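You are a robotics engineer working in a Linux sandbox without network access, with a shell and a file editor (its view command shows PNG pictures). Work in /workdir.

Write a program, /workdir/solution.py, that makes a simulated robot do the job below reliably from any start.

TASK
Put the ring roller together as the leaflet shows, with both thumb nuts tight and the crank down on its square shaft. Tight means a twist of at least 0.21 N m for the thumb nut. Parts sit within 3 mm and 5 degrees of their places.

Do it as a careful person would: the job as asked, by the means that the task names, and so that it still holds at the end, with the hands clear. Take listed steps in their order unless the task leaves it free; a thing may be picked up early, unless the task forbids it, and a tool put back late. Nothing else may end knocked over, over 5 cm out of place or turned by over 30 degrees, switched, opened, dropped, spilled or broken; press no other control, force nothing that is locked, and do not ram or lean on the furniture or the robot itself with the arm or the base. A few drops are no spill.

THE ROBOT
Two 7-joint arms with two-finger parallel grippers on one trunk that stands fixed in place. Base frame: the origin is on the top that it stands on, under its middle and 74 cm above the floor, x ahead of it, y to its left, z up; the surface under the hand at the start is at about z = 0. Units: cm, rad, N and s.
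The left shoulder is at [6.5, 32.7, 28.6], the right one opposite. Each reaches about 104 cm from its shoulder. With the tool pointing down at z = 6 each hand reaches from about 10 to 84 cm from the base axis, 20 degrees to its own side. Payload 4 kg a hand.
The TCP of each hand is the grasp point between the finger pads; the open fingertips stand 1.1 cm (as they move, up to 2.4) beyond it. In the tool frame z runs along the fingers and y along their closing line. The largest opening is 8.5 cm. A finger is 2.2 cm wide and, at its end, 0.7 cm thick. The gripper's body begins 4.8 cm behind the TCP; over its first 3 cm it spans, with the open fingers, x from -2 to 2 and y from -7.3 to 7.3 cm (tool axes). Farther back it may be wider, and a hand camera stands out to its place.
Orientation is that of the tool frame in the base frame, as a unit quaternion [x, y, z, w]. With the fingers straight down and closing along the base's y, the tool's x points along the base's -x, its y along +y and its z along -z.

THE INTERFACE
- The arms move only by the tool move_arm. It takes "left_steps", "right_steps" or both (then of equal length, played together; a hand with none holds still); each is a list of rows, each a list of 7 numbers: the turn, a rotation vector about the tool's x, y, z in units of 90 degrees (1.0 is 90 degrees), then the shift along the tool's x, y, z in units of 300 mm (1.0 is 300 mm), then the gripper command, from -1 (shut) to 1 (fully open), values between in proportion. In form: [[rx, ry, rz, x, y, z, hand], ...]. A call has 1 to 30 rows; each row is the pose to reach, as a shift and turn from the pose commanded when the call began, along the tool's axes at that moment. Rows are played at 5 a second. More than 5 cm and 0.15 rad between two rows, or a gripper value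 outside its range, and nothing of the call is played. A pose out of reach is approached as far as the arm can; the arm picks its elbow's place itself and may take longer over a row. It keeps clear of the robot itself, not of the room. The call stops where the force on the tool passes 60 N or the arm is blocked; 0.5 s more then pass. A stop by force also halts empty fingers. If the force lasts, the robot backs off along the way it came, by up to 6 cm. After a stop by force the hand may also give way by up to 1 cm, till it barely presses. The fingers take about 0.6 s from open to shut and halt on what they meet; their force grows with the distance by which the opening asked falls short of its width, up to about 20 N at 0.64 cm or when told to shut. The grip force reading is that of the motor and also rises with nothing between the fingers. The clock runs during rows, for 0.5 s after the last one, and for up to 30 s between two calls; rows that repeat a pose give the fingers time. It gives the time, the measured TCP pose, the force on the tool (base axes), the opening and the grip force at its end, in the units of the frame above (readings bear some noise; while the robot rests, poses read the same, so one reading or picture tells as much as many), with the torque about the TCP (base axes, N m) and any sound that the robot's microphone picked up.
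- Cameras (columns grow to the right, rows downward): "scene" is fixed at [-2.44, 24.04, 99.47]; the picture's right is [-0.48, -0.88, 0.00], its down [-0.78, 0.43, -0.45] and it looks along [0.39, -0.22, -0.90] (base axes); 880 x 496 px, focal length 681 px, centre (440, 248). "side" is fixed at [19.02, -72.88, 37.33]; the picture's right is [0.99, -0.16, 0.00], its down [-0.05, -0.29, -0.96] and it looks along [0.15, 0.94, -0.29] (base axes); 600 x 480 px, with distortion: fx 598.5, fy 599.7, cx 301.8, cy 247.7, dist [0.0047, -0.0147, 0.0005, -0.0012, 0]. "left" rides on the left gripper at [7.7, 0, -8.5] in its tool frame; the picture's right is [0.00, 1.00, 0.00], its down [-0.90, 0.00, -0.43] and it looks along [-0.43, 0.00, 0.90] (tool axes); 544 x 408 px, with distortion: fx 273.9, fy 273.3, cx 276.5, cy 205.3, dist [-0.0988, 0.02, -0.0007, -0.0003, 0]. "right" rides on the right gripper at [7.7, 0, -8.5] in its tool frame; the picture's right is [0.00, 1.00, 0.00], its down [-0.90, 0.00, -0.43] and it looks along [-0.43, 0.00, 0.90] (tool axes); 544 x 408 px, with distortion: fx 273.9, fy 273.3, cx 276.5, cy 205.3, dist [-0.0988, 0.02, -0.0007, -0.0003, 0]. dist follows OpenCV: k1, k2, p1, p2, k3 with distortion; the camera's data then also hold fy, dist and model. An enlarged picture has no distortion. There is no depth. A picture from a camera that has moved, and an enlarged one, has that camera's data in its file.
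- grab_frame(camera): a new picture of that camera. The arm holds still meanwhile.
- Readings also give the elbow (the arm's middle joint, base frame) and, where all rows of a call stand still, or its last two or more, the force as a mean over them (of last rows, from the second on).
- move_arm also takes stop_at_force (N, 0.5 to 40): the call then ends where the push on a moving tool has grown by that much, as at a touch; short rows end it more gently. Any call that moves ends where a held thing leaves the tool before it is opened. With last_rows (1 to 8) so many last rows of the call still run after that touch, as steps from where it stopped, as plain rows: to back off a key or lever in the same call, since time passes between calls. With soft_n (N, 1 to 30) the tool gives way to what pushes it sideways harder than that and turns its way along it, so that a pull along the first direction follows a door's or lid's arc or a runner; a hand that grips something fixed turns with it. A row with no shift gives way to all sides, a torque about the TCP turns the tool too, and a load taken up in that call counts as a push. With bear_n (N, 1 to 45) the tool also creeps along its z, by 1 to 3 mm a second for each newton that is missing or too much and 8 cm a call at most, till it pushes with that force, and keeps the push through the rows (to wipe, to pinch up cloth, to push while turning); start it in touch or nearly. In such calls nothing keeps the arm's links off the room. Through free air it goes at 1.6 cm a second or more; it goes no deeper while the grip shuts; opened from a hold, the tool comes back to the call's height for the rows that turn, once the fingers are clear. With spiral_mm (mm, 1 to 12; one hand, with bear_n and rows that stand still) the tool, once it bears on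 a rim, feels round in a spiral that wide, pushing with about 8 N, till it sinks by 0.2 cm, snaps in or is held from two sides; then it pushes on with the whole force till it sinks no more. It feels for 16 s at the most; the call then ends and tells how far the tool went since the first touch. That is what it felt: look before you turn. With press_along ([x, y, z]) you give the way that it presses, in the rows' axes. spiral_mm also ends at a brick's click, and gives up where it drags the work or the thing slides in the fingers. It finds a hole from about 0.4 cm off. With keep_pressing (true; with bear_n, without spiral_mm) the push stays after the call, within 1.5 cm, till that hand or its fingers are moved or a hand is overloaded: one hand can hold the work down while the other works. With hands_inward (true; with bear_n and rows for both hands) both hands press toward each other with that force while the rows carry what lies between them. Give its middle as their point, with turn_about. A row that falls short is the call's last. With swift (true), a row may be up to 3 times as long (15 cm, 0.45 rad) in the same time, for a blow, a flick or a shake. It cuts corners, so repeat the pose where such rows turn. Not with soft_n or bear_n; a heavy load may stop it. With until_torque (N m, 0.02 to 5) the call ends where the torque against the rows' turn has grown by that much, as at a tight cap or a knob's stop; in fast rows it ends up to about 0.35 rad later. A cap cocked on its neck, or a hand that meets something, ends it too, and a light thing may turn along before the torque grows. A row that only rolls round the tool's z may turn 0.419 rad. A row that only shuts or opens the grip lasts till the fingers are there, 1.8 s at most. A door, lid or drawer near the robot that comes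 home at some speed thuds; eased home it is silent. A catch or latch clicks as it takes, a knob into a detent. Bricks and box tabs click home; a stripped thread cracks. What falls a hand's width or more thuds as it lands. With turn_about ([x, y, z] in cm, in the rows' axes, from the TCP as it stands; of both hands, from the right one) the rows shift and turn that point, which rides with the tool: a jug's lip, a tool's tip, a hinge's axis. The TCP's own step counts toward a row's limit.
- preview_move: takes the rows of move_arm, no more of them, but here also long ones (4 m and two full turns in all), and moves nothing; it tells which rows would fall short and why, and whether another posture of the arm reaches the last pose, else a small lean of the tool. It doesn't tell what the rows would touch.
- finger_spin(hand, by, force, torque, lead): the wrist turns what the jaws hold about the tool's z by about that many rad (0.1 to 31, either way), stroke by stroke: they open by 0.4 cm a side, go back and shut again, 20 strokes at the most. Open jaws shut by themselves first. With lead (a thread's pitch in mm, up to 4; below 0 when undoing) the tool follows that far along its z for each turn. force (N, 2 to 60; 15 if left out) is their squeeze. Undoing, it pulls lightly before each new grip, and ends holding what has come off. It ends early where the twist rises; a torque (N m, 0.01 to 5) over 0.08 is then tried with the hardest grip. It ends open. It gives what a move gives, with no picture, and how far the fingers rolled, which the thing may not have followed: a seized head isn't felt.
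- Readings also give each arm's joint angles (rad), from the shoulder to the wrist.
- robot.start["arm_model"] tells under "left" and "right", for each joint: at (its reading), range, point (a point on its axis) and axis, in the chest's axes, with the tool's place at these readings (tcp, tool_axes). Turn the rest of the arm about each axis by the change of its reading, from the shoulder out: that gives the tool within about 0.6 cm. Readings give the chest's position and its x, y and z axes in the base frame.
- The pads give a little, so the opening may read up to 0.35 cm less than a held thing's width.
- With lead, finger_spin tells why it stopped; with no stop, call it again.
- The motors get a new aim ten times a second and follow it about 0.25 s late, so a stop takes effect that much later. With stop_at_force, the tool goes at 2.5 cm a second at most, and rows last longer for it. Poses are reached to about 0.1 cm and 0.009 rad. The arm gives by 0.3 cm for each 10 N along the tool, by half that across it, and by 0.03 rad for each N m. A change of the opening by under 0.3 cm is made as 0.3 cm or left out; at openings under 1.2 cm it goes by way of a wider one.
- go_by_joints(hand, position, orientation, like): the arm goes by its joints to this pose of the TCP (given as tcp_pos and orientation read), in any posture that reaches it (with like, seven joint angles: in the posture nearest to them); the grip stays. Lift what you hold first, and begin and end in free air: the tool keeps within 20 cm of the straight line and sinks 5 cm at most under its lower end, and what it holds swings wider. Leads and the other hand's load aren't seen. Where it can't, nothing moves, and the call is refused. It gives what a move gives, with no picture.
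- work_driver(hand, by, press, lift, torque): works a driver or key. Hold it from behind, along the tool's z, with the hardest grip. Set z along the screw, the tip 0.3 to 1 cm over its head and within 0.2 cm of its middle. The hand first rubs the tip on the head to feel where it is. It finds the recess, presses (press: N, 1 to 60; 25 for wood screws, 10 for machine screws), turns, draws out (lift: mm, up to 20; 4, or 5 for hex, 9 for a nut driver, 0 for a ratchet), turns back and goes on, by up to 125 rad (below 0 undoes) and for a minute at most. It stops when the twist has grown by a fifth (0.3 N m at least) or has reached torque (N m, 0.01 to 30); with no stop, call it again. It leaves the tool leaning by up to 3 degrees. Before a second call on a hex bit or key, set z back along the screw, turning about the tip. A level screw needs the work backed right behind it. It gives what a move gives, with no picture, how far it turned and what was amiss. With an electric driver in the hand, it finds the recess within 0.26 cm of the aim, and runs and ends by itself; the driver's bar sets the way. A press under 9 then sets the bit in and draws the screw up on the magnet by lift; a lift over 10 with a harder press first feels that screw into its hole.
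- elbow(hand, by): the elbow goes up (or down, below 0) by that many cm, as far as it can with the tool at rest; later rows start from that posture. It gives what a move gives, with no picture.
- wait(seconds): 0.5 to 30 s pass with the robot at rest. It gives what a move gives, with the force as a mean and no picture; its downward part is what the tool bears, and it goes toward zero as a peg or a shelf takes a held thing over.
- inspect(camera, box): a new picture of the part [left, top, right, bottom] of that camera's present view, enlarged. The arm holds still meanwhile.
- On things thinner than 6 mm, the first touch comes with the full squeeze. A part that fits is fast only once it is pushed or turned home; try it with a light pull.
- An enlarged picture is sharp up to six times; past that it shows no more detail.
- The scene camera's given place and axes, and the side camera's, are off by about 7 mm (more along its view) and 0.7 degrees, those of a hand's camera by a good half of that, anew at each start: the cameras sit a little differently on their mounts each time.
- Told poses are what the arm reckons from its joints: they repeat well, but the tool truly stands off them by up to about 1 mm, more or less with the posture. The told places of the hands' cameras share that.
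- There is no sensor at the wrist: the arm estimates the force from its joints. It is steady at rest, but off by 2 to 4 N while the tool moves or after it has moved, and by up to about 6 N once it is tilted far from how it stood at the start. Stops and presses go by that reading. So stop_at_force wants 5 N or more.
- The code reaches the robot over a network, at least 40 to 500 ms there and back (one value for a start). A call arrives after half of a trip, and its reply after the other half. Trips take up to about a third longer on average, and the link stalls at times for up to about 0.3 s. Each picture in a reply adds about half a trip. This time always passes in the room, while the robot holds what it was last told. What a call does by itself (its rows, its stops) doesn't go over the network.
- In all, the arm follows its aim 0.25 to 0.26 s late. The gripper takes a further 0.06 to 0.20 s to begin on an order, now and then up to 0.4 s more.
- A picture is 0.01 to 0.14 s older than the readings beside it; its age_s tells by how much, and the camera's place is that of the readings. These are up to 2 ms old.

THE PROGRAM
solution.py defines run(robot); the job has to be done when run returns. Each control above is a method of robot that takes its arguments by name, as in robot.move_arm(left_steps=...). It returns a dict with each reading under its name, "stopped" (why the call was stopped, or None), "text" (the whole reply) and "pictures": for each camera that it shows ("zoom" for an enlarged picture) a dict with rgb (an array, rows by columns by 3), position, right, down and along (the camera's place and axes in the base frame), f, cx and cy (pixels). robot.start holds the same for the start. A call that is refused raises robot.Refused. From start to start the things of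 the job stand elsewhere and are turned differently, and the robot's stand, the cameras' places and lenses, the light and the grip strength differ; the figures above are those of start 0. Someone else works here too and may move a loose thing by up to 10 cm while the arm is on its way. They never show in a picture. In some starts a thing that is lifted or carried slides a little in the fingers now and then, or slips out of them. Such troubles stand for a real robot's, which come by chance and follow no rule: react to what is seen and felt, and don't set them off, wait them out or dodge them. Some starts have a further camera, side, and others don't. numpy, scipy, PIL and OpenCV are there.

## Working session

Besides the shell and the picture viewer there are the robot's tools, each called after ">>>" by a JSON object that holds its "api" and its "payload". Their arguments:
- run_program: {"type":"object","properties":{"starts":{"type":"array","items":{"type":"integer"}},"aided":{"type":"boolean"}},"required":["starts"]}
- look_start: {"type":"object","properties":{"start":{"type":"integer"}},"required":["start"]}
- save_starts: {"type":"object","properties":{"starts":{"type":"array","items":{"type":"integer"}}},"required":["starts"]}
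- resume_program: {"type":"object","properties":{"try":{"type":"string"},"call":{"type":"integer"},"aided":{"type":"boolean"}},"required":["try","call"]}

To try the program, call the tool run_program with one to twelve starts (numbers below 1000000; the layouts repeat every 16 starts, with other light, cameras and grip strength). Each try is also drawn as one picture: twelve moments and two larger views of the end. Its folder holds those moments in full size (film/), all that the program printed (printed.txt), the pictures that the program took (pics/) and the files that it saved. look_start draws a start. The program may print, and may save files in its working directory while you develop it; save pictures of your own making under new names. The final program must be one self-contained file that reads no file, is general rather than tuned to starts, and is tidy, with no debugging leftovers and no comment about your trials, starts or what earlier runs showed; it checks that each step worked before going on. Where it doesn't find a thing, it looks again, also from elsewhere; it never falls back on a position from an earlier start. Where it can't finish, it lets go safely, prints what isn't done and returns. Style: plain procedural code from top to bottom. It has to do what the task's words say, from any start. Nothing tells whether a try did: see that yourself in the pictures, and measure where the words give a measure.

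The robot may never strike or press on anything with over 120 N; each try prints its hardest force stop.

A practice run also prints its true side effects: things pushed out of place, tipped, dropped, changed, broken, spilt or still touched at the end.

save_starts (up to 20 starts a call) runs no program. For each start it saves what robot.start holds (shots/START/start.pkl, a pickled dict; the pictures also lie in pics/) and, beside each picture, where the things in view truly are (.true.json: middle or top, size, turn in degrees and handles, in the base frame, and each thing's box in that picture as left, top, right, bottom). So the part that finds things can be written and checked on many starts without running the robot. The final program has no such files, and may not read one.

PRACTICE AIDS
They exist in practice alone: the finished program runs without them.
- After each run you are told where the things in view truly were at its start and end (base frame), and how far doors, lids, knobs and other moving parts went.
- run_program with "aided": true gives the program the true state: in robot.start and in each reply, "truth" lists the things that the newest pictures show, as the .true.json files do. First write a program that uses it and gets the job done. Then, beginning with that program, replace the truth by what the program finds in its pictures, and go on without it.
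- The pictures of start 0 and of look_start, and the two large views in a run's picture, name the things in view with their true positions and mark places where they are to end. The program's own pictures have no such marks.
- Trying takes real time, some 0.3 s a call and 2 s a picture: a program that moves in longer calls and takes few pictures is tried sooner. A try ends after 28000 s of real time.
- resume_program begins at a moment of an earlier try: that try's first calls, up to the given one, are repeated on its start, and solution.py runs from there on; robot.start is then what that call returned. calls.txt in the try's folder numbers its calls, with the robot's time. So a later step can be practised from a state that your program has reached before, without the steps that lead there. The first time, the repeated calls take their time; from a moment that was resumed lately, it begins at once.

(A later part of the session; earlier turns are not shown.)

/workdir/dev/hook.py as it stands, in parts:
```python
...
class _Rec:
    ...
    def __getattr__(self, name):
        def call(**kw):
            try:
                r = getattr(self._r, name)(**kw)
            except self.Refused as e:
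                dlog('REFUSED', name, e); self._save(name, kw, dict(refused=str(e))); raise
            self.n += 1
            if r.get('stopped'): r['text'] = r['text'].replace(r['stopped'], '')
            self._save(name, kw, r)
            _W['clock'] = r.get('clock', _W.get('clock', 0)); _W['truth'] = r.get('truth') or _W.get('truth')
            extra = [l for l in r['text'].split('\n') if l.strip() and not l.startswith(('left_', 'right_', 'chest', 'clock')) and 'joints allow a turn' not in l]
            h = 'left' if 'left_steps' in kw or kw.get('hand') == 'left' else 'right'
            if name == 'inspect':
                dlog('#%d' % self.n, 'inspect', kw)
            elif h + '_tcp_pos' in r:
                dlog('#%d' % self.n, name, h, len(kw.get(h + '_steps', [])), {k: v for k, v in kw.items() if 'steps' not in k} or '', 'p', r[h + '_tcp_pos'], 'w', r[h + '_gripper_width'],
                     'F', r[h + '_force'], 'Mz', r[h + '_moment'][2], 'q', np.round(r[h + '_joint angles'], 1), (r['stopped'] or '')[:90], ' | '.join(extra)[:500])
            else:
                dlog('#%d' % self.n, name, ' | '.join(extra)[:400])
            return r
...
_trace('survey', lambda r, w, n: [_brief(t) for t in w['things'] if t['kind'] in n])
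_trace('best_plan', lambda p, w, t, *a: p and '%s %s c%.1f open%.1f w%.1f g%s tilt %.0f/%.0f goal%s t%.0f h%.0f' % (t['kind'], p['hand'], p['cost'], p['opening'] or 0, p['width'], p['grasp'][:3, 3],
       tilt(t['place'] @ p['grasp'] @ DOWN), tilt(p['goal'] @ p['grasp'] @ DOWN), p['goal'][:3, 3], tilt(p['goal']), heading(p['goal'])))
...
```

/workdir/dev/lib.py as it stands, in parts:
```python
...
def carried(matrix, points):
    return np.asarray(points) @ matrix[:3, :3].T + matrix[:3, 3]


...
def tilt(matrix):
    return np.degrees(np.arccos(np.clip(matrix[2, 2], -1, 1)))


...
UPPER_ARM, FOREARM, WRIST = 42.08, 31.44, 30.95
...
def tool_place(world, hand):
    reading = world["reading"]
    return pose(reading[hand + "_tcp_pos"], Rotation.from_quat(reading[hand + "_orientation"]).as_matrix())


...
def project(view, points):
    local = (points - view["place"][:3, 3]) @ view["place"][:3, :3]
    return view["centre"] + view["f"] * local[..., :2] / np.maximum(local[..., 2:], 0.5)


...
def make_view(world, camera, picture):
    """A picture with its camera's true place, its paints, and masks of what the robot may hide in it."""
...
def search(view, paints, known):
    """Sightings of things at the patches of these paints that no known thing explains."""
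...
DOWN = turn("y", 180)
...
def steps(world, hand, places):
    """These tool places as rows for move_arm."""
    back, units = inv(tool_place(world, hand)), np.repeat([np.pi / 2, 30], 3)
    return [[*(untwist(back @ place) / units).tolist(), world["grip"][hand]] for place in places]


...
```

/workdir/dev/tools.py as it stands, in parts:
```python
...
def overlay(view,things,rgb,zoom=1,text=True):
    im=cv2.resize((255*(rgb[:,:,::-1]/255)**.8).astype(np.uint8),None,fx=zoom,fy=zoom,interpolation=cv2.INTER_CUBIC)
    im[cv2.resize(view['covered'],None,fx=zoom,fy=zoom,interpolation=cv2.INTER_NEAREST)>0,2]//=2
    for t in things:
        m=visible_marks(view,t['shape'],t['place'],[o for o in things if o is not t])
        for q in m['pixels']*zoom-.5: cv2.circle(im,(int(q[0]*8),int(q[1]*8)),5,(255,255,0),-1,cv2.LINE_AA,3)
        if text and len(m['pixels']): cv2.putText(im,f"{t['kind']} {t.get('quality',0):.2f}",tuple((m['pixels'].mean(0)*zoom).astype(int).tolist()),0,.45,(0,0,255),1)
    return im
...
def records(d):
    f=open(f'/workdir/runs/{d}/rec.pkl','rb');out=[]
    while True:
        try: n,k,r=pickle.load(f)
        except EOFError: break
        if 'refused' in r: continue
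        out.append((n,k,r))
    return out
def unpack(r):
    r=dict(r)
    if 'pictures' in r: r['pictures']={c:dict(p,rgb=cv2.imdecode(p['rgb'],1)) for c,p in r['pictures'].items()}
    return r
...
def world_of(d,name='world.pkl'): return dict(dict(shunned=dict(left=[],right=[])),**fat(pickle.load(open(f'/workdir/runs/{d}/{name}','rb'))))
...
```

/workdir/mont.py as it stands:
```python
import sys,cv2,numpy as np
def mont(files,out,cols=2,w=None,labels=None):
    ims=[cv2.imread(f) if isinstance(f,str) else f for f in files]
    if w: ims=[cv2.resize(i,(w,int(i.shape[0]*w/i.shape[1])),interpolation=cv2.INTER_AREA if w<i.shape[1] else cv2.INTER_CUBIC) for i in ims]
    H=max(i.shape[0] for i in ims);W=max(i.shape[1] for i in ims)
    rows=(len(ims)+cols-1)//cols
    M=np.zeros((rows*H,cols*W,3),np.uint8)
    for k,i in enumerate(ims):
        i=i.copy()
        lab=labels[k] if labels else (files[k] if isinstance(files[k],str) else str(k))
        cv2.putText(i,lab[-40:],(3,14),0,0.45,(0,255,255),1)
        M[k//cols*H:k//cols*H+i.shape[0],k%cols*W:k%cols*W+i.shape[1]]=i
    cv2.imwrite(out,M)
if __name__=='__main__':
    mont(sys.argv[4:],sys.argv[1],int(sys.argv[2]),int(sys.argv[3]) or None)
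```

```bash
cd /workdir && cat > /tmp/oor.py <<'E'
import sys; sys.path.insert(0,'dev')
from tools import *
import os,re,collections
C=collections.Counter(); near=[]
for d in sorted(d for d in os.listdir('runs') if re.match('0(1[6-9]|2|3)',d) and os.path.exists(f'runs/{d}/rec.pkl')):
    seen=set()
    try: recs=records(d)
    except Exception: continue
    for n,k,r in recs:
        if n!='move_arm': continue
        h='left' if 'left_steps' in k else 'right'; w=dict(reading=r); T=tool_place(w,h); wr=carried(T,(0,0,-WRIST)); s=1 if h=='left' else -1
        d1=norm(wr[:2]-(6.4,-32.7*s)); d0=norm(wr[:2])
        m=re.search(r'out of reach.*?\(rows? [^:]*: ([^;)]*)',r['text'])
        if m:
            why=re.sub(r'\d','N',m[1])[:50]; 
            if (why,round(d1/3)) in seen: continue
            seen.add((why,round(d1/3))); C[why]+=1
            if 'meet' in why: print(d,h,why,T[:3,3],'tilt %.0f'%tilt(T@DOWN),'wrist',wr,'other %.1f mast %.1f'%(d1,d0),'elbow',r[h+'_elbow'])
        else: near.append((d1,d0))
print(C); near=np.array(near); print(np.sort(near[:,0])[[0,3,10,30,100]],np.sort(near[:,1])[[0,3,10,30,100]])
E
python /tmp/oor.py; sed -n 28,60p runs/038_start525/log.txt | grep -n -e inspect -e search | cut -c1-170; grep -h -o "roller\[ *[3-8]\.[0-9]* *-\?[0-3]\.[0-9]* [^]]*\] t[0-9]* h[-0-9]* q0.[5-9][0-9] s[0-9.]*'" runs/0[23]*/log.txt | sort | uniq -c | sort -rn | head
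```

```text
022_start104 right the arm would meet the robot's body [16.97 36.27  9.95] tilt 0 wrist [16.91 36.33 40.9 ] other 11.1 mast 40.1 elbow [17.0, 5.0, 42.99]
022_start104 right the arm would meet the robot's body [26.89 -2.11 18.79] tilt 1 wrist [26.72 -2.43 49.74] other 40.6 mast 26.8 elbow [-3.79, -3.69, 57.19]
022_start104 left the arm would meet the other arm [38.88 22.26 14.22] tilt 3 wrist [38.78 23.9  45.13] other 65.2 mast 45.6 elbow [18.8, 30.2, 68.59]
022_start104 left the arm would meet the other arm [40.93 18.43 13.75] tilt 6 wrist [44.22 17.59 44.51] other 62.9 mast 47.6 elbow [44.72, 47.8, 35.9]
022_start104 left the arm would meet the other arm [39.23 17.86  7.64] tilt 0 wrist [39.28 17.82 38.59] other 60.3 mast 43.1 elbow [23.9, 23.42, 65.39]
022_start104 right the arm would meet the other arm [37.44 -1.49 11.  ] tilt 21 wrist [41.7   8.6  39.95] other 42.7 mast 42.6 elbow [35.0, -18.1, 55.2]
022_start104 left the arm would meet the other arm [33.16 14.99 25.99] tilt 1 wrist [32.61 15.14 56.93] other 54.5 mast 36.0 elbow [45.4, 39.7, 42.0]
030_start107 right the arm would meet the robot's body [14.03 11.99  8.18] tilt 44 wrist [-3.83 23.68 30.59] other 13.6 mast 24.0 elbow [-1.3, 1.0, 52.21]
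031_start307 right the arm would meet the other arm [22.34 22.87  7.65] tilt 28 wrist [ 7.79 24.45 34.92] other 8.4 mast 25.7 elbow [8.9, -0.11, 54.6]
031_start309 right the arm would meet the robot's body [13.97 42.68  7.14] tilt 30 wrist [25.11 31.91 33.93] other 18.7 mast 40.6 elbow [30.0, 0.89, 35.51]
031_start316 right the arm would meet the other arm [ 9.71 21.52 14.57] tilt 14 wrist [ 2.92 18.12 44.57] other 15.0 mast 18.4 elbow [22.29, -4.41, 54.81]
033_start400 right the arm would meet the other arm [25.32  6.46  9.26] tilt 45 wrist [14.35 25.45 31.1 ] other 10.8 mast 29.2 elbow [17.89, 0.9, 50.49]
033_start405 right the arm would meet the robot's body [14.02 42.58  7.38] tilt 30 wrist [25.18 31.96 34.22] other 18.8 mast 40.7 elbow [29.52, 0.89, 36.71]
038_start513 right the arm would meet the other arm [35.87 14.56 11.91] tilt 54 wrist [13.6  25.98 30.12] other 9.9 mast 29.3 elbow [10.7, 2.39, 50.81]
038_start517 right the arm would meet the robot's body [14.15 42.44  7.9 ] tilt 30 wrist [25.27 31.67 34.7 ] other 18.9 mast 40.5 elbow [29.88, 0.72, 36.71]
038_start523 right the arm would meet the robot's body [  3.15 -23.65  19.62] tilt 20 wrist [  9.59 -15.13  48.67] other 47.9 mast 17.9 elbow [0.88, -36.3, 70.21]
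038_start525 left the arm would meet the robot's body [14.05 28.4  19.56] tilt 29 wrist [18.59 14.09 46.63] other 48.4 mast 23.3 elbow [9.1, 32.1, 70.51]
038_start525 left the arm would meet the other arm [26.5  -9.52  5.15] tilt 60 wrist [  3.32 -22.95  20.65] other 10.2 mast 23.2 elbow [9.7, -5.18, 45.81]
Counter({'joint N, N at its end (N is at the shoulder': 10, 'joint N at its end (N is at the shoulder': 10, 'the arm would meet the other arm': 10, "the arm would meet the robot's body": 8})
[ 8.34 10.3  11.13 12.34 14.01] [11.36 11.54 12.   15.23 16.89]
1:[  66.4] #24 inspect {'camera': 'scene', 'box': [412, 128, 617, 243]}
4:[  66.4]   <search> cpu 0.5 ['crank[ 41.54 -14.56   1.31] t90 h64 q0.83 s1.00', 'crank_rest[ 40.57 -27.46   1.79] t0 h-90 q0.63 s0.99']
5:[  66.4] #25 inspect {'camera': 'scene', 'box': [317, 235, 529, 355]}
13:[  66.4]   <search> cpu 0.8 ['bridge[15.18 -6.2   0.5 ] t0 h-41 q0.84 s1.00', 'bush[ 19.65 -20.87   1.75] t0 h-1 q0.77 s1.00']
14:[  66.4] #26 inspect {'camera': 'scene', 'box': [463, 135, 669, 250]}
16:[  66.4]   <search> cpu 0.1 ['crank_rest[ 40.57 -27.46   1.79] t0 h-90 q0.64 s1.00']
17:[  66.4] #27 inspect {'camera': 'scene', 'box': [510, 225, 723, 344]}
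22:[  66.4]   <search> cpu 0.2 ['roller_rest[ 27.57 -38.95   1.09] t0 h90 q0.78 s1.00', 'drive[ 24.2  -27.4    4.45] t0 h20 q0.76 s1.00']
23:[  66.4] #28 inspect {'camera': 'scene', 'box': [236, 140, 440, 255]}
29:[  66.4]   <search> cpu 0.4 ['nut[33.28 31.57  0.75] t0 h-1 q0.79 s0.92', 'nut[35.16 23.48  0.75] t0 h-1 q0.80 s1.00', 'bush[27.22 16.08  1.75] t0 h0 q0.85 s1.00', 'ro
30:[  66.4] #29 inspect {'camera': 'scene', 'box': [270, 260, 483, 380]}
     12 roller[ 5.92 -1.24  2.49] t90 h179 q0.62 s0.56'
      8 roller[6.27 0.39 2.49] t90 h6 q0.63 s0.47'
      8 roller[6.03 1.73 2.49] t90 h179 q0.61 s0.61'
      2 roller[ 6.26 -0.87  2.49] t90 h10 q0.63 s0.56'
```

```bash
cd /workdir && grep -l "roller\[ *[56]\.[0-9]* *-\?[0-3]\.[0-9]* [^]]*\] t90 h[-0-9]* q0.6[0-9] s[0-9.]*'" runs/0[23]*/log.txt; cat > /tmp/ph.py <<'E'
import sys; sys.path.insert(0,'dev')
from tools import *
import re
ims=[]
for f in glob.glob('runs/0[23]*/log.txt'):
    last=None
    for l in open(f):
        m=re.search(r'#(\d+) inspect',l)
        if m: last=int(m[1])
        if re.search(r"<search>.*roller\[ *[56]\.\d* +-?[0-3]\.",l):
            d=f.split('/')[1]; recs=records(d); w=world_of(d); r=unpack(recs[last][2]); w['reading']=next(x for _,_,x in recs[last::-1] if 'left_tcp_pos' in x); w['held']=None
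            v=make_view(w,recs[last][1]['camera'],r['pictures']['zoom']); F=search(v,['steel'],[t for t in w['things'] if t['kind'] in('plate','leaflet')])
            im=overlay(v,F,r['pictures']['zoom']['rgb'],1.5); c=(project(v,np.array([3.,0,2]))*1.5).astype(int); im=cv2.copyMakeBorder(im,300,300,300,300,0)[c[1]+50:c[1]+550,c[0]+20:c[0]+580]; ims.append(im); print(d,last,recs[last][1]['camera'],v['place'][:3,3]); break
mont(ims,'v/o.png',2)
E
python /tmp/ph.py
```

```text
runs/022_start111/log.txt
runs/038_start519/log.txt
runs/038_start525/log.txt
038_start525 29 scene [  4.4  -12.07 104.01]
022_start111 28 scene [  8.27   9.66 110.28]
038_start519 22 scene [ -1.88   2.51 110.51]
```

View /workdir/v/o.png

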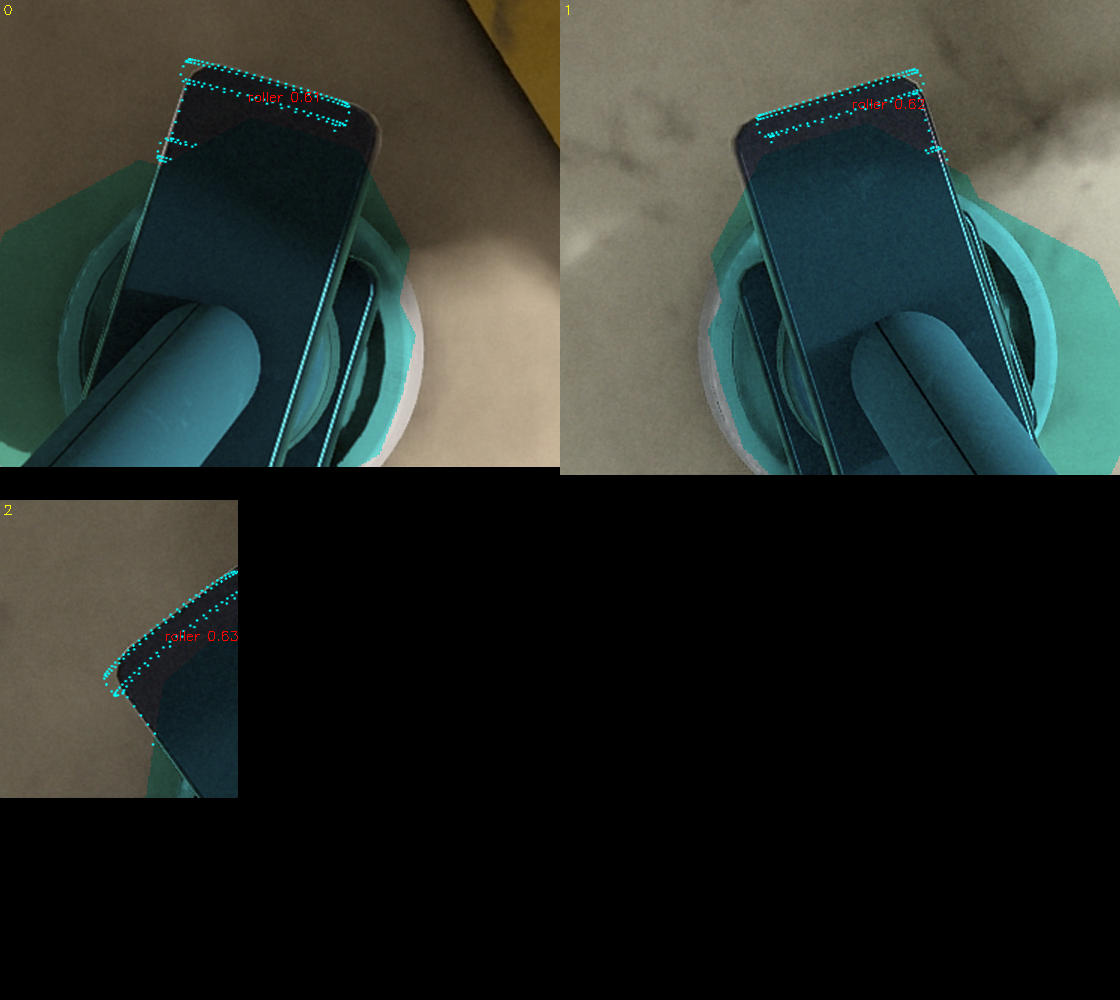

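```bash
cd /workdir && cat > /tmp/oor2.py <<'E'
import sys; sys.path.insert(0,'dev')
from tools import *
import os,re,collections
for d in sorted(d for d in os.listdir('runs') if re.match('0(1[6-9]|2|3)',d) and os.path.exists(f'runs/{d}/rec.pkl')):
    try: recs=records(d)
    except Exception: continue
    A=[];B=[]
    for n,k,r in recs:
        if n!='move_arm' or 'out of reach' in r['text']: continue
        h='left' if 'left_steps' in k else 'right'; w=dict(reading=r); T=tool_place(w,h); wr=carried(T,(0,0,-WRIST)); s=1 if h=='left' else -1
        d1=norm(wr[:2]-(6.4,-32.7*s)); row=(h,T[:3,3],round(tilt(T@DOWN)),wr,round(d1,1),r[h+'_elbow'])
        A.append((-wr[1]*s,row)); B.append((d1,row))
    if A and max(a[0] for a in A)>28.5: print('across',d,*max(A,key=lambda a:a[0])[1])
    if B and min(a[0] for a in B)<14: print('   near',d,*min(B,key=lambda a:a[0])[1])
E
python /tmp/oor2.py; dev/lg 038_start523 'STEP 2' 'STEP 4' 150 | grep -E 'best_plan|shun|pick' | head
```

```text
across 016_start84 right [19.15 31.9   3.24] 0 [19.01 31.92 34.19] 12.6 [25.68, 2.0, 41.2]
   near 016_start84 right [19.15 31.9   3.24] 0 [19.01 31.92 34.19] 12.6 [25.68, 2.0, 41.2]
across 016_start89 right [22.81 39.7   2.8 ] 15 [20.3  32.01 32.67] 13.9 [23.4, 2.51, 43.01]
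   near 016_start89 right [19.53 28.72  2.48] 0 [19.44 28.82 33.43] 13.6 [24.7, 0.51, 45.97]
across 016_start90 right [28.68 28.32 10.19] 1 [28.84 28.61 41.14] 22.8 [28.59, -2.31, 46.51]
   near 016_start90 right [14.6  16.19  9.9 ] 15 [16.67 23.88 39.81] 13.5 [26.9, -3.8, 50.51]
across 017_start66 right [26.42 31.92 10.16] 0 [26.57 32.01 41.11] 20.2 [27.82, 0.59, 41.41]
across 017_start68 right [19.12 31.9   9.94] 0 [19.23 32.05 40.89] 12.8 [22.7, 1.3, 46.39]
   near 017_start68 right [19.21 31.82  3.26] 0 [19.12 31.81 34.21] 12.8 [23.72, 2.11, 43.5]
across 018_start66 left [ 19.53 -35.88  11.6 ] 0 [ 19.61 -36.13  42.55] 13.6 [15.0, -5.09, 44.08]
   near 018_start66 left [ 22.37 -11.8    9.72] 44 [  3.73 -22.41  32.03] 10.6 [5.92, -0.29, 54.29]
across 018_start70 right [22.37 31.62  2.33] 0 [22.33 31.66 33.28] 16.0 [26.0, 1.6, 41.79]
   near 018_start70 left [ 17.94 -29.51   4.63] 0 [ 17.82 -29.53  35.58] 11.9 [23.53, -0.7, 46.71]
across 019_start77 left [ 28.38 -33.35   6.19] 0 [ 28.41 -33.4   37.14] 22.0 [26.19, -2.22, 39.81]
across 021_start70 left [ 24.27 -22.66  12.99] 16 [ 28.89 -29.59  42.8 ] 22.7 [30.31, 1.91, 43.0]
across 022_start102 left [ 18.1  -29.33  11.72] 0 [ 18.3  -29.42  42.67] 12.3 [22.4, 0.8, 50.2]
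   near 022_start102 left [ 18.1  -29.33  11.72] 0 [ 18.3  -29.42  42.67] 12.3 [22.4, 0.8, 50.2]
across 022_start103 left [ 27.08 -30.47  10.31] 1 [ 27.69 -30.33  41.25] 21.4 [20.49, -0.79, 49.09]
across 022_start104 right [17.03 36.34  2.66] 0 [17.16 36.16 33.61] 11.3 [18.21, 5.5, 40.4]
   near 022_start104 right [17.03 36.34  2.66] 0 [17.16 36.16 33.61] 11.3 [18.21, 5.5, 40.4]
across 022_start107 right [ 9.73 47.59  2.63] 30 [20.35 36.3  29.42] 14.4 [22.3, 5.29, 34.61]
   near 022_start107 right [16.7  11.13  7.77] 41 [-0.81 21.34 31.16] 13.5 [8.41, 1.0, 53.28]
across 022_start108 right [28.28 30.52  3.05] 0 [28.32 30.65 34.  ] 22.0 [29.1, -0.1, 40.89]
across 022_start109 right [33.2  31.45  9.73] 0 [33.26 31.51 40.68] 26.9 [22.01, 2.39, 44.7]
across 022_start110 left [ 33.42 -36.67   2.78] 15 [ 27.73 -31.29  32.72] 21.4 [25.1, -1.61, 43.0]
   near 022_start110 left [ 18.62 -26.02   7.95] 1 [ 18.12 -25.96  38.9 ] 13.5 [20.49, 2.0, 53.09]
across 022_start111 right [22.3  28.92 10.32] 0 [22.42 28.89 41.27] 16.5 [24.49, -1.39, 49.42]
across 022_start98 left [ 19.49 -35.82  11.51] 0 [ 19.64 -35.94  42.46] 13.6 [20.32, -4.5, 41.1]
   near 022_start98 left [ 19.49 -35.82  11.51] 0 [ 19.64 -35.94  42.46] 13.6 [20.32, -4.5, 41.1]
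   near 030_start107 right [13.51 11.12  8.9 ] 41 [-2.44 23.41 32.41] 12.8 [-0.51, 0.29, 53.48]
across 031_start304 right [38.26 34.13  3.15] 15 [32.41 28.63 33.04] 26.3 [27.08, -0.2, 44.42]
   near 031_start307 right [22.27 22.88  7.04] 28 [ 7.72 24.46 34.31] 8.3 [8.91, 0.19, 54.31]
across 031_start308 right [19.16 31.89  3.11] 0 [19.2  31.94 34.06] 12.8 [25.41, 1.99, 41.5]
   near 031_start308 right [19.05 32.16 10.29] 1 [19.17 31.91 41.24] 12.8 [24.71, 1.19, 44.62]
across 031_start309 right [30.22 33.69  9.25] 0 [30.35 33.73 40.2 ] 24.0 [25.68, 2.6, 39.29]
across 031_start310 left [ 21.45 -23.03  13.66] 14 [ 23.66 -30.36  43.65] 17.4 [21.8, 0.4, 50.0]
   near 031_start310 left [ 18.12 -29.49   4.85] 0 [ 17.98 -29.39  35.8 ] 12.0 [23.19, -0.6, 47.2]
across 031_start311 left [ 27.13 -30.35  10.24] 1 [ 27.73 -30.15  41.18] 21.5 [20.59, -0.6, 49.29]
   near 031_start311 right [26.3  21.73  2.7 ] 53 [ 1.43 21.04 21.11] 12.7 [8.3, 4.72, 47.1]
across 031_start313 right [22.67 39.41  2.48] 15 [18.74 32.47 32.38] 12.3 [22.42, 3.01, 42.89]
   near 031_start313 right [21.88 38.07  9.75] 15 [17.71 31.06 39.6 ] 11.4 [21.8, 0.92, 47.81]
across 031_start314 right [23.23 24.18  9.87] 15 [20.96 31.72 39.8 ] 14.6 [25.02, 0.89, 44.7]
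across 031_start316 right [22.1  29.03 10.32] 0 [22.03 28.98 41.27] 16.1 [25.88, -1.51, 48.11]
across 031_start317 right [33.2  31.68  9.79] 0 [33.31 31.54 40.74] 26.9 [22.6, 2.2, 44.51]
across 031_start318 left [ 25.51 -58.04   2.39] 45 [ 25.16 -36.23  24.34] 19.1 [22.81, -5.51, 30.7]
across 031_start319 right [35.88 30.56 10.09] 0 [35.9  30.73 41.04] 29.6 [29.2, 0.02, 40.6]
across 033_start400 right [37.88 30.07  9.25] 0 [38.   30.04 40.2 ] 31.7 [28.5, 0.11, 41.59]
across 033_start402 left [ 19.8  -35.96  11.76] 0 [ 19.88 -35.99  42.71] 13.9 [19.61, -4.62, 41.69]
   near 033_start402 left [ 19.64 -35.93   4.6 ] 0 [ 19.45 -35.95  35.55] 13.4 [21.08, -4.8, 39.2]
across 033_start405 right [26.68 41.36  2.96] 15 [22.94 34.4  32.88] 16.6 [20.3, 4.3, 41.8]
across 033_start406 left [ 17.93 -29.35  11.64] 0 [ 17.94 -29.47  42.59] 12.0 [21.71, 0.79, 50.59]
   near 033_start406 left [ 17.92 -29.23   4.73] 0 [ 17.86 -29.24  35.68] 12.0 [22.21, -0.61, 48.01]
across 033_start407 left [ 26.98 -30.41   3.25] 1 [ 27.43 -30.48  34.2 ] 21.1 [24.49, -1.1, 44.99]
across 033_start408 right [16.97 36.13  9.53] 0 [16.89 36.24 40.48] 11.1 [17.51, 4.88, 42.81]
   near 033_start408 right [16.97 36.13  9.53] 0 [16.89 36.24 40.48] 11.1 [17.51, 4.88, 42.81]
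across 033_start411 right [10.   47.44  2.44] 30 [20.38 36.16 29.33] 14.4 [20.69, 5.59, 36.79]
   near 033_start411 right [ 4.41 20.92  3.23] 0 [ 4.41 20.92 34.18] 11.9 [17.2, -0.69, 53.09]
across 033_start412 right [22.12 28.8   3.16] 0 [22.12 28.8  34.11] 16.2 [28.61, -0.6, 43.11]
across 033_start413 right [33.35 31.42  9.46] 0 [33.43 31.6  40.41] 27.1 [22.29, 2.4, 44.29]
across 033_start414 left [ 25.41 -57.69   1.91] 45 [ 25.89 -35.95  23.93] 19.8 [24.41, -4.91, 28.42]
   near 033_start414 left [ 24.11 -53.54   8.08] 46 [ 19.22 -31.85  29.61] 12.8 [23.0, -3.11, 41.79]
across 033_start415 right [36.13 30.62 10.34] 0 [36.18 30.66 41.29] 29.8 [29.32, 0.0, 40.41]
   near 033_start415 right [12.81 20.06  3.27] 1 [12.31 20.12 34.22] 13.9 [28.59, -3.1, 47.71]
across 038_start512 right [29.28 28.02 10.2 ] 9 [28.43 32.71 40.78] 22.0 [24.6, 1.61, 43.6]
across 038_start514 left [ 19.85 -36.04   4.8 ] 0 [ 19.96 -36.13  35.75] 14.0 [20.42, -5.0, 39.68]
   near 038_start514 left [ 19.85 -35.86  11.63] 0 [ 19.8  -35.75  42.58] 13.7 [19.5, -4.3, 42.6]
across 038_start517 right [22.54 35.05  9.5 ] 0 [22.44 35.13 40.45] 16.2 [21.7, 3.71, 41.81]
across 038_start519 left [  7.56 -17.2    6.84] 54 [-14.06 -29.6   25.18] 20.7 [-1.8, -6.12, 42.11]
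across 038_start520 right [16.92 36.34  2.51] 0 [16.96 36.42 33.46] 11.2 [7.9, 7.21, 40.89]
   near 038_start520 right [16.93 36.33  2.51] 0 [16.91 36.39 33.46] 11.1 [7.9, 7.21, 40.89]
across 038_start521 right [21.86 37.95  9.51] 15 [18.01 31.05 39.43] 11.7 [16.1, 1.6, 50.3]
   near 038_start521 right [21.86 37.95  9.51] 15 [18.01 31.05 39.43] 11.7 [16.1, 1.6, 50.3]
across 038_start523 right [18.91 51.3   3.28] 25 [21.19 38.55 31.39] 15.9 [17.8, 7.29, 31.39]
   near 038_start523 left [18.59 -2.92  7.84] 45 [  8.29 -22.29  29.67] 10.6 [16.01, -1.0, 51.29]
   near 038_start525 left [26.71 -9.26 12.55] 60 [  3.61 -22.86  28.02] 10.2 [12.8, -2.49, 50.09]
across 038_start526 left [ 25.23 -58.19   2.41] 45 [ 20.35 -36.85  24.29] 14.6 [18.79, -6.81, 33.41]
across 038_start527 right [36.28 30.63 10.38] 0 [36.18 30.56 41.33] 29.9 [26.4, 0.68, 43.3]
[ 171.7]   <best_plan> roller right c5.3 open7.0 w5.0 g[ 0.46 -0.46  2.62] tilt 30/30 goal[28.27 30.45  2.3 ] t0 h0
[ 171.7]   <best_plan> roller right c5.3 open7.0 w5.0 g[ 0.46 -0.46  2.62] tilt 30/30 goal[28.27 30.45  2.3 ] t0 h0
[ 174.8]   <best_plan> roller right c5.2 open7.0 w5.0 g[ 0.46 -0.46  2.62] tilt 30/30 goal[28.27 30.45  2.3 ] t0 h0
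[ 180.3]   <pick> True
[ 191.1]   <best_plan> roller left c2.9 open7.0 w5.0 g[0.29 0.17 2.75] tilt 15/15 goal[28.28 21.45  2.3 ] t0 h-60
[ 191.1]   <best_plan> roller left c2.9 open7.0 w5.0 g[0.29 0.17 2.75] tilt 15/15 goal[28.28 21.45  2.3 ] t0 h-60
[ 201.6]   <best_plan> roller left c2.3 open7.0 w5.0 g[0.29 0.17 2.75] tilt 15/15 goal[28.28 21.45  2.3 ] t0 h-60
[ 207.7]   <pick> True
```

```bash
cd /workdir && ls && wc -l src/*.py && cat dev/cfg.json && cat src/22_robot.py
```

```text
__pycache__
dev
mont.py
pics
runs
shots
solution.py
src
start0
truth_table.py
v
   20 src/00_header.py
   50 src/10_frames.py
   67 src/20_shapes.py
   68 src/21_things.py
   64 src/22_robot.py
  112 src/30_views.py
  203 src/40_fit.py
  195 src/50_find.py
  223 src/60_motion.py
  198 src/70_survey.py
  195 src/80_plan.py
  368 src/90_steps.py
 1763 total
{"quick":1,"drop":0.3}
# ---------------------------------------------------------------- the robot's own shape

UPPER_ARM, FOREARM, WRIST = 42.08, 31.44, 30.95
OPEN = 8.5
COLUMN = 5.0


def fingertip(width):
    """How far the fingertips stand beyond the TCP at this opening."""
    return np.sqrt(5.7 ** 2 - (width / 2 - 0.6) ** 2) - 3.28


def finger_boxes(width):
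    """Boxes, as ranges of x, y and z in the tool frame, that fill the fingers at this opening."""
    half, tip = width / 2, fingertip(width)
    one = [((-1.1, 1.1), (half, half + 0.7), (tip - 3.7, tip)),
           ((-0.8, 0.8), (half, half + 1.25), (tip - 3.7, tip - 0.6)),
           ((-1.35, 1.35), (half + 0.3, half + 3.0), (tip - 5.5, tip - 3.7))]
    return one + [(xs, (-ys[1], -ys[0]), zs) for xs, ys, zs in one]


def body_boxes(width):
    span = 5.9 + 0.16 * width
    return [((-2, 2), (-4, 4), (-7.8, -4.7)), ((-2, 2), (-span, span), (-9.5, fingertip(width) - 7)),
            ((-5.4, 3.8), (-3.8, 3.8), (-13, -7.8)), ((3.8, 9.8), (-1.6, 1.6), (-12, -8.1)),
            ((-4.6, 7.8), (-4.6, 4.6), (-17, -13)), ((-4.6, 4.6), (-4.6, 4.6), (-35, -17))]


def box_points(boxes, spacing):
    """Points on the faces of these boxes."""
    clouds = []
    for box in boxes:
        grid = np.array(list(product(*(np.linspace(low, high, int((high - low) / spacing) + 2) for low, high in box))))
        clouds.append(grid[((grid == grid.min(0)) | (grid == grid.max(0))).any(1)])
    return np.vstack(clouds)


@cache
def hand_points(width):
    return np.vstack([box_points(finger_boxes(width), 0.6), box_points(body_boxes(width), 1.2)])


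def tool_place(world, hand):
    reading = world["reading"]
    return pose(reading[hand + "_tcp_pos"], Rotation.from_quat(reading[hand + "_orientation"]).as_matrix())


def opening(world, hand):
    return world["reading"][hand + "_gripper_width"]


def robot_balls(world, camera):
    """Balls (x, y, z, radius) that fill the robot, but for the hand that carries this camera."""
    limbs = [((0, 0, 0), (0, 0, 20), 4.5), ((2.5, 0, 5), (-10, 0, 5), 4.0)]
    for hand in HANDS:
        shoulder, tool = world["shoulder"][hand], tool_place(world, hand)
        elbow, wrist = world["reading"][hand + "_elbow"], carried(tool, (0, 0, -WRIST))
        limbs += [(shoulder * (1, 1, 0.1), shoulder, 5.0), (shoulder, elbow, 6.0)]
        if hand != camera:
            limbs += [(elbow, wrist, 6.0), (wrist, carried(tool, (0, 0, -2)), 6.0),
                      (carried(tool, (4, 0, -15)), carried(tool, (8, 0, -10)), 4.5)]
    return np.vstack([np.c_[np.linspace(start, end, 12), np.full(12, radius)] for start, end, radius in limbs])
```

```bash
cd /workdir && cat src/80_plan.py
```

```text
# ---------------------------------------------------------------- choosing a grasp

ALL_ROUND = tuple(range(0, 360, 15))
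HOVER = pose((0, 0, -7))
LETTING_GO = 0.9
ROOMS = (dict(margin=1.2, slack=2.0, cost=0.0), dict(margin=0.6, slack=1.4, cost=0.7),
         dict(margin=0.2, slack=0.9, cost=2.0))
HOLDS = dict(bush=(2.0, [(2.1, 1.3, 0), (2.1, 0.35, 2)]), roller=(5.0, [(1.5, 1.3, 0), (1.5, 0.8, 0.5)]),
             drive=(5.0, [(3.3, 1.3, 0), (3.3, 0.7, 0.3)]), nut=(3.0, [(0.95, 0.75, 0), (1.1, 0.25, 1)]))
ENDS = dict(bush=(0, 3.5, 0.5), roller=(0, 3.0, 0.5), drive=(1.8, 4.8, -1.3), nut=(0, 1.5, 0.5))


def grips(point, width, reach, yaws, pitches, cost=0.0, roll=0, aside=0.0):
    """Grasps with the pads' middle line on this point of a part, or aside of it, and the tips that far beyond it."""
    return [dict(tool=pose(point) @ turn("x", roll) @ turn("z", yaw) @ DOWN @ turn("y", pitch)
                 @ pose((-aside * np.sign(pitch), 0, reach - fingertip(width))), width=width, cost=cost)
            for yaw, pitch in product(yaws, pitches)]


def upper_side(thing):
    """For a round part that lies on its side, the direction about its axis that points up; else None."""
    up = thing["place"][2, :3]
    return np.degrees(np.arctan2(up[1], up[0])) if thing["kind"] in ROUND_PARTS and abs(up[2]) < 0.95 else None


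def slanting_grasps(thing):
    """Grasps from straight above at any heading, for a lying part that has no room round it for the usual ones."""
    grasps = []
    for yaw, aside in product(ALL_ROUND, (-0.8, 0, 0.8)):
        tool = inv(thing["place"]) @ pose(middle_of(thing)) @ turn("z", yaw) @ DOWN
        across = carried(inv(tool), thing["shape"]["corners"])[:, 1]
        width, middle = round(np.ptp(across), 1), (across.min() + across.max()) / 2
        grasps.append(dict(tool=tool @ pose((aside, middle, 0.5 - fingertip(width))), width=width, cost=8 + abs(aside)))
    return grasps


def round_grasps(thing):
    """The ways of holding a round part: across it, by its two ends if it lies, and askew so as to turn it over."""
    name, side = thing["kind"], upper_side(thing)
    width, holds = HOLDS[name]
    if side is not None:
        yaws, pitches = (side, side + 180), range(-135, 136, 15)
        low, high, reach = ENDS[name]
        grasps = grips((0, 0, (low + high) / 2), high - low, reach, (0, 180), ALL_ROUND, 4, 90) + slanting_grasps(thing)
        grasps += grips((0, 0, 2.1), width, 0.45, yaws, (-45, 45), 1, aside=0.55) if name == "bush" else []
    elif tilt(thing["place"]) > 90:
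        yaws, pitches = ALL_ROUND, (-150, -135, 180)
        grasps = grips((0, 0, 0.8), width, 0.2, yaws, (-135, 135), aside=0.5) if name == "nut" else []
    else:
        yaws, pitches, grasps = ALL_ROUND, (-15, 0, 15, 30, 45), []
    return grasps + [grasp for height, reach, cost in holds
                     for grasp in grips((0, 0, height), width, reach, yaws, pitches, cost)]


def grasps_for(thing):
    """The ways of holding a part: the tool's place in the part's frame, the width held, and a cost."""
    if thing["kind"] == "bridge":
        return (grips((3, 0, 0.5), 3.2, 0.35, (0, 180), [0]) + grips((4.2, 0, 0.5), 3.2, 0.35, (0, 180), [0], 2)
                + grips((3.6, 0, 0.7), 3.2, 0.15, (0, 180), (-20, 20), 2)
                + [grasp for y in (-4.2, -3.3, 3.3, 4.2)
                   for grasp in grips((0, y, 0.55), 3.0, 0.2, (90, 270), (-15, 0, 15), 2 * abs(y) - 2)])
    if thing["kind"] == "crank":
        return ([grasp for x, reach, yaw in product((3, 4, 5, 6, 7), (1.2, 0.7, 0.4), (0, 180))
                 for grasp in grips((x, 0, 2.8), 1.75, reach, [yaw], range(-30, 31, 15),
                                    abs(x - 4.5) / 2 + 1.2 - reach + yaw / 120)]
                + [grasp for x, reach, roll in product((3, 4.5, 6, 7.3), (0.7, -0.05), (-90, 90))
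                   for grasp in grips((x, 0, 2.8), 0.76, reach, (0, 180), (-20, 0, 20),
                                      abs(x - 4.5) / 2 + 2 - 1.5 * reach, roll)]
                + [grasp for reach in (1.2, 0.35)
                   for grasp in grips((10.08, 0, 6), 2.28, reach, (90, 270), (-60, -45, -30, 30, 45, 60), 6.2 - reach)])
    return round_grasps(thing)


def room_maps(world, things):
    return height_map(things, [room["margin"] for room in ROOMS], feet(world))


def room_at(maps, place, width, widest):
    """A cost for how little room the hand has at this place, and the opening that it has room for."""
    for heights, room in zip(maps, ROOMS):
        opened = min(width + min(room["slack"], widest), OPEN)
        if all(sunk(heights, place, hand_points(each)) < -0.08 for each in (opened, width + 0.5)):
            return room["cost"], opened
    return np.inf, None


def shun(world, hand, tool, cost):
    """Notes a tool place at which something failed, so that later plans keep away from its like."""
    world["shunned"][hand].append((tool, cost))


def hardship(world, hand, places):
    """A cost for having the tool at and over these places: strain, lean, and likeness to places that are shunned."""
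    costs = np.max([strain(world, hand, each) for each in (places, places @ HOVER, raised(places, 9))], axis=0)
    lean = np.degrees(np.arccos(np.clip(-places[:, 2, 2], -1, 1)))
    costs += lean / 22 + 5 * ramp(lean, 50, 80)
    for failed, cost in world["shunned"][hand]:
        costs += cost * ramp(-norm((places - failed)[:, :3] * (2, 2, 2, 0.1), axis=(1, 2)), -2.5, 0)
    return costs


def best_plan(world, thing, grasps, goals, hands=HANDS):
    """The cheapest hand, grasp and goal for taking a part to one of the goals (cost, place), or None."""
    tools = np.array([grasp["tool"] for grasp in grasps]).reshape(-1, 4, 4)
    starts, ends = thing["place"] @ tools, np.array([place for _, place in goals]).reshape(1, -1, 4, 4) @ tools[:, None]
    rows, columns = np.nonzero((starts[:, 2, 2, None] < -0.3) & (ends[..., 2, 2] < -0.3))
    if not len(rows):
        return None
    ends, goal_costs, costs = ends[rows, columns], np.array([cost for cost, _ in goals])[columns], []
    for hand in hands:
        taking = hardship(world, hand, starts) + effort(world, hand, starts) + [grasp["cost"] for grasp in grasps]
        carrying = 0.3 * np.abs(joints(world, hand, ends) - joints(world, hand, starts)[rows]).max(1)
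        costs.append(taking[rows] + carrying + hardship(world, hand, ends) + goal_costs)
    costs, maps = np.array(costs), room_maps(world, without(world["things"], thing))
    best, least, rooms = None, np.inf, {}
    for side, k in zip(*np.unravel_index(np.argsort(costs, axis=None), costs.shape)):
        if costs[side, k] >= least:
            break
        row, grasp = rows[k], grasps[rows[k]]
        if row not in rooms:
            rooms[row] = (0, OPEN) if thing is world["held"] else room_at(maps, starts[row], grasp["width"], OPEN)
            if rooms[row][1] and touches(thing["shape"], carried(grasp["tool"], hand_points(rooms[row][1])), 0.3):
                rooms[row] = (0 if thing is world["held"] else np.inf), None
        cost = costs[side, k] + rooms[row][0]
        if cost < least:
            cost += room_at(maps, ends[k], grasp["width"], LETTING_GO)[0]
        if cost < least:
            least = cost
            best = dict(cost=cost, hand=hands[side], grasp=grasp["tool"], width=grasp["width"], opening=rooms[row][1],
                        goal=goals[columns[k]][1])
    return best


def stretch(world, hand, spots):
    """A cost for spots too near this hand's shoulder, or too far from it, for the tool to stand upright there."""
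    distance = norm(spots - world["shoulder"][hand][:2], axis=-1)
    return 8 * (ramp(-distance, -31, -24) + ramp(distance, 62, 72))


def stance_costs(world, thing, stance, moves):
    """A cost for leaving a part in this stance after each of these moves: how hard it then is to stand it up."""
    if tilt(stance) < 45:
        return np.zeros(len(moves))
    maps, costs = room_maps(world, without(world["things"], thing)), [np.full(len(moves), 20)]
    for grasp in grasps_for(dict(thing, place=stance)):
        if max(grasp["tool"][2, 2], (stance @ grasp["tool"])[2, 2]) < -0.55:
            tools = np.vstack([moves @ stance, moves @ KINDS[thing["kind"]]["stances"][0][0]]) @ grasp["tool"]
            rooms = [room_at(maps, tool, grasp["width"], OPEN)[0] for tool in tools]
            for hand in HANDS:
                taking, standing = np.split(hardship(world, hand, tools) + rooms, 2)
                costs.append(taking + standing.min() / 2)
    return 15 + np.min(costs, axis=0)


def free_goals(world, thing):
    """Goals for setting a part down, upright if it can be, on bare table among the other things."""
    name = thing["kind"]
    heights, = height_map(without(world["things"], thing), [thing["shape"]["radius"] + 2.5], feet(world))
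    bounds = ConvexHull([middle_of(other)[:2] for other in world["things"] if other["kind"] != "leaflet"]
                        + list(carried(world["plate"], ring(21, 0))[:, :2])).equations
    spots = np.array(list(product(range(14, 54, 2), range(-60, 61, 2))))
    spots = spots[(spots @ bounds[:, :2].T + bounds[:, 2]).max(1) < 2]
    gaps = pick_pixels(cv2.distanceTransform(np.uint8(heights == 0), cv2.DIST_L2, 5), (spots - MAP_CORNER) / MAP_CELL)
    spots, gaps = spots[gaps > 0], gaps[gaps > 0] * MAP_CELL
    space = np.min([norm(spots - foot, axis=1) for foot in feet(world)], axis=0)
    posts = carried(world["plate"], (-3, 0, 0))[:2]
    costs = np.min([stretch(world, hand, spots) + stretch(world, hand, posts) for hand in HANDS], axis=0)
    costs += 3 * ramp(-space, -20, -10) + 3 * ramp(spots[:, 0], 42, 56) + 3 * ramp(-gaps, -6, 0)
    costs += norm(spots - middle_of(thing)[:2], axis=1) / 25
    moves = []
    while len(spots) and len(moves) < 48:
        spot = spots[costs.argmin()]
        moves += [(costs.min(), pose((*spot, 0)) @ turn("z", yaw)) for yaw in ALL_ROUND[::2]]
        far = norm(spots - spot, axis=1) > 10
        spots, costs = spots[far], costs[far]
    if not moves:
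        return []
    costs, moves = map(np.array, zip(*moves))
    spins = ALL_ROUND[::3] if tilt(thing["place"]) > 162 else [-(upper_side(thing) or 0)]
    stances = [stance for stance, _ in KINDS[name]["stances"]]
    stances = [(0, stance, spins) for stance in stances[:1] + (stances[2:] if name == "crank" else stances[1:2])]
    stances.append((12, resting(name, pose(rotation=thing["place"][:3, :3])), [0]))
    goals = []
    for extra, stance, spins in stances:
        totals = extra + costs + stance_costs(world, thing, stance, moves)
        goals += [goal for spin in spins for goal in zip(totals, moves @ stance @ turn("z", spin))]
    return goals


def covers(thing, shape, place):
    """Whether a thing stands over any of this shape at this place."""
    heights, = height_map([thing], [0.2])
    return sunk(heights, place, shape["marks"][:, :3]) > 0.3
```

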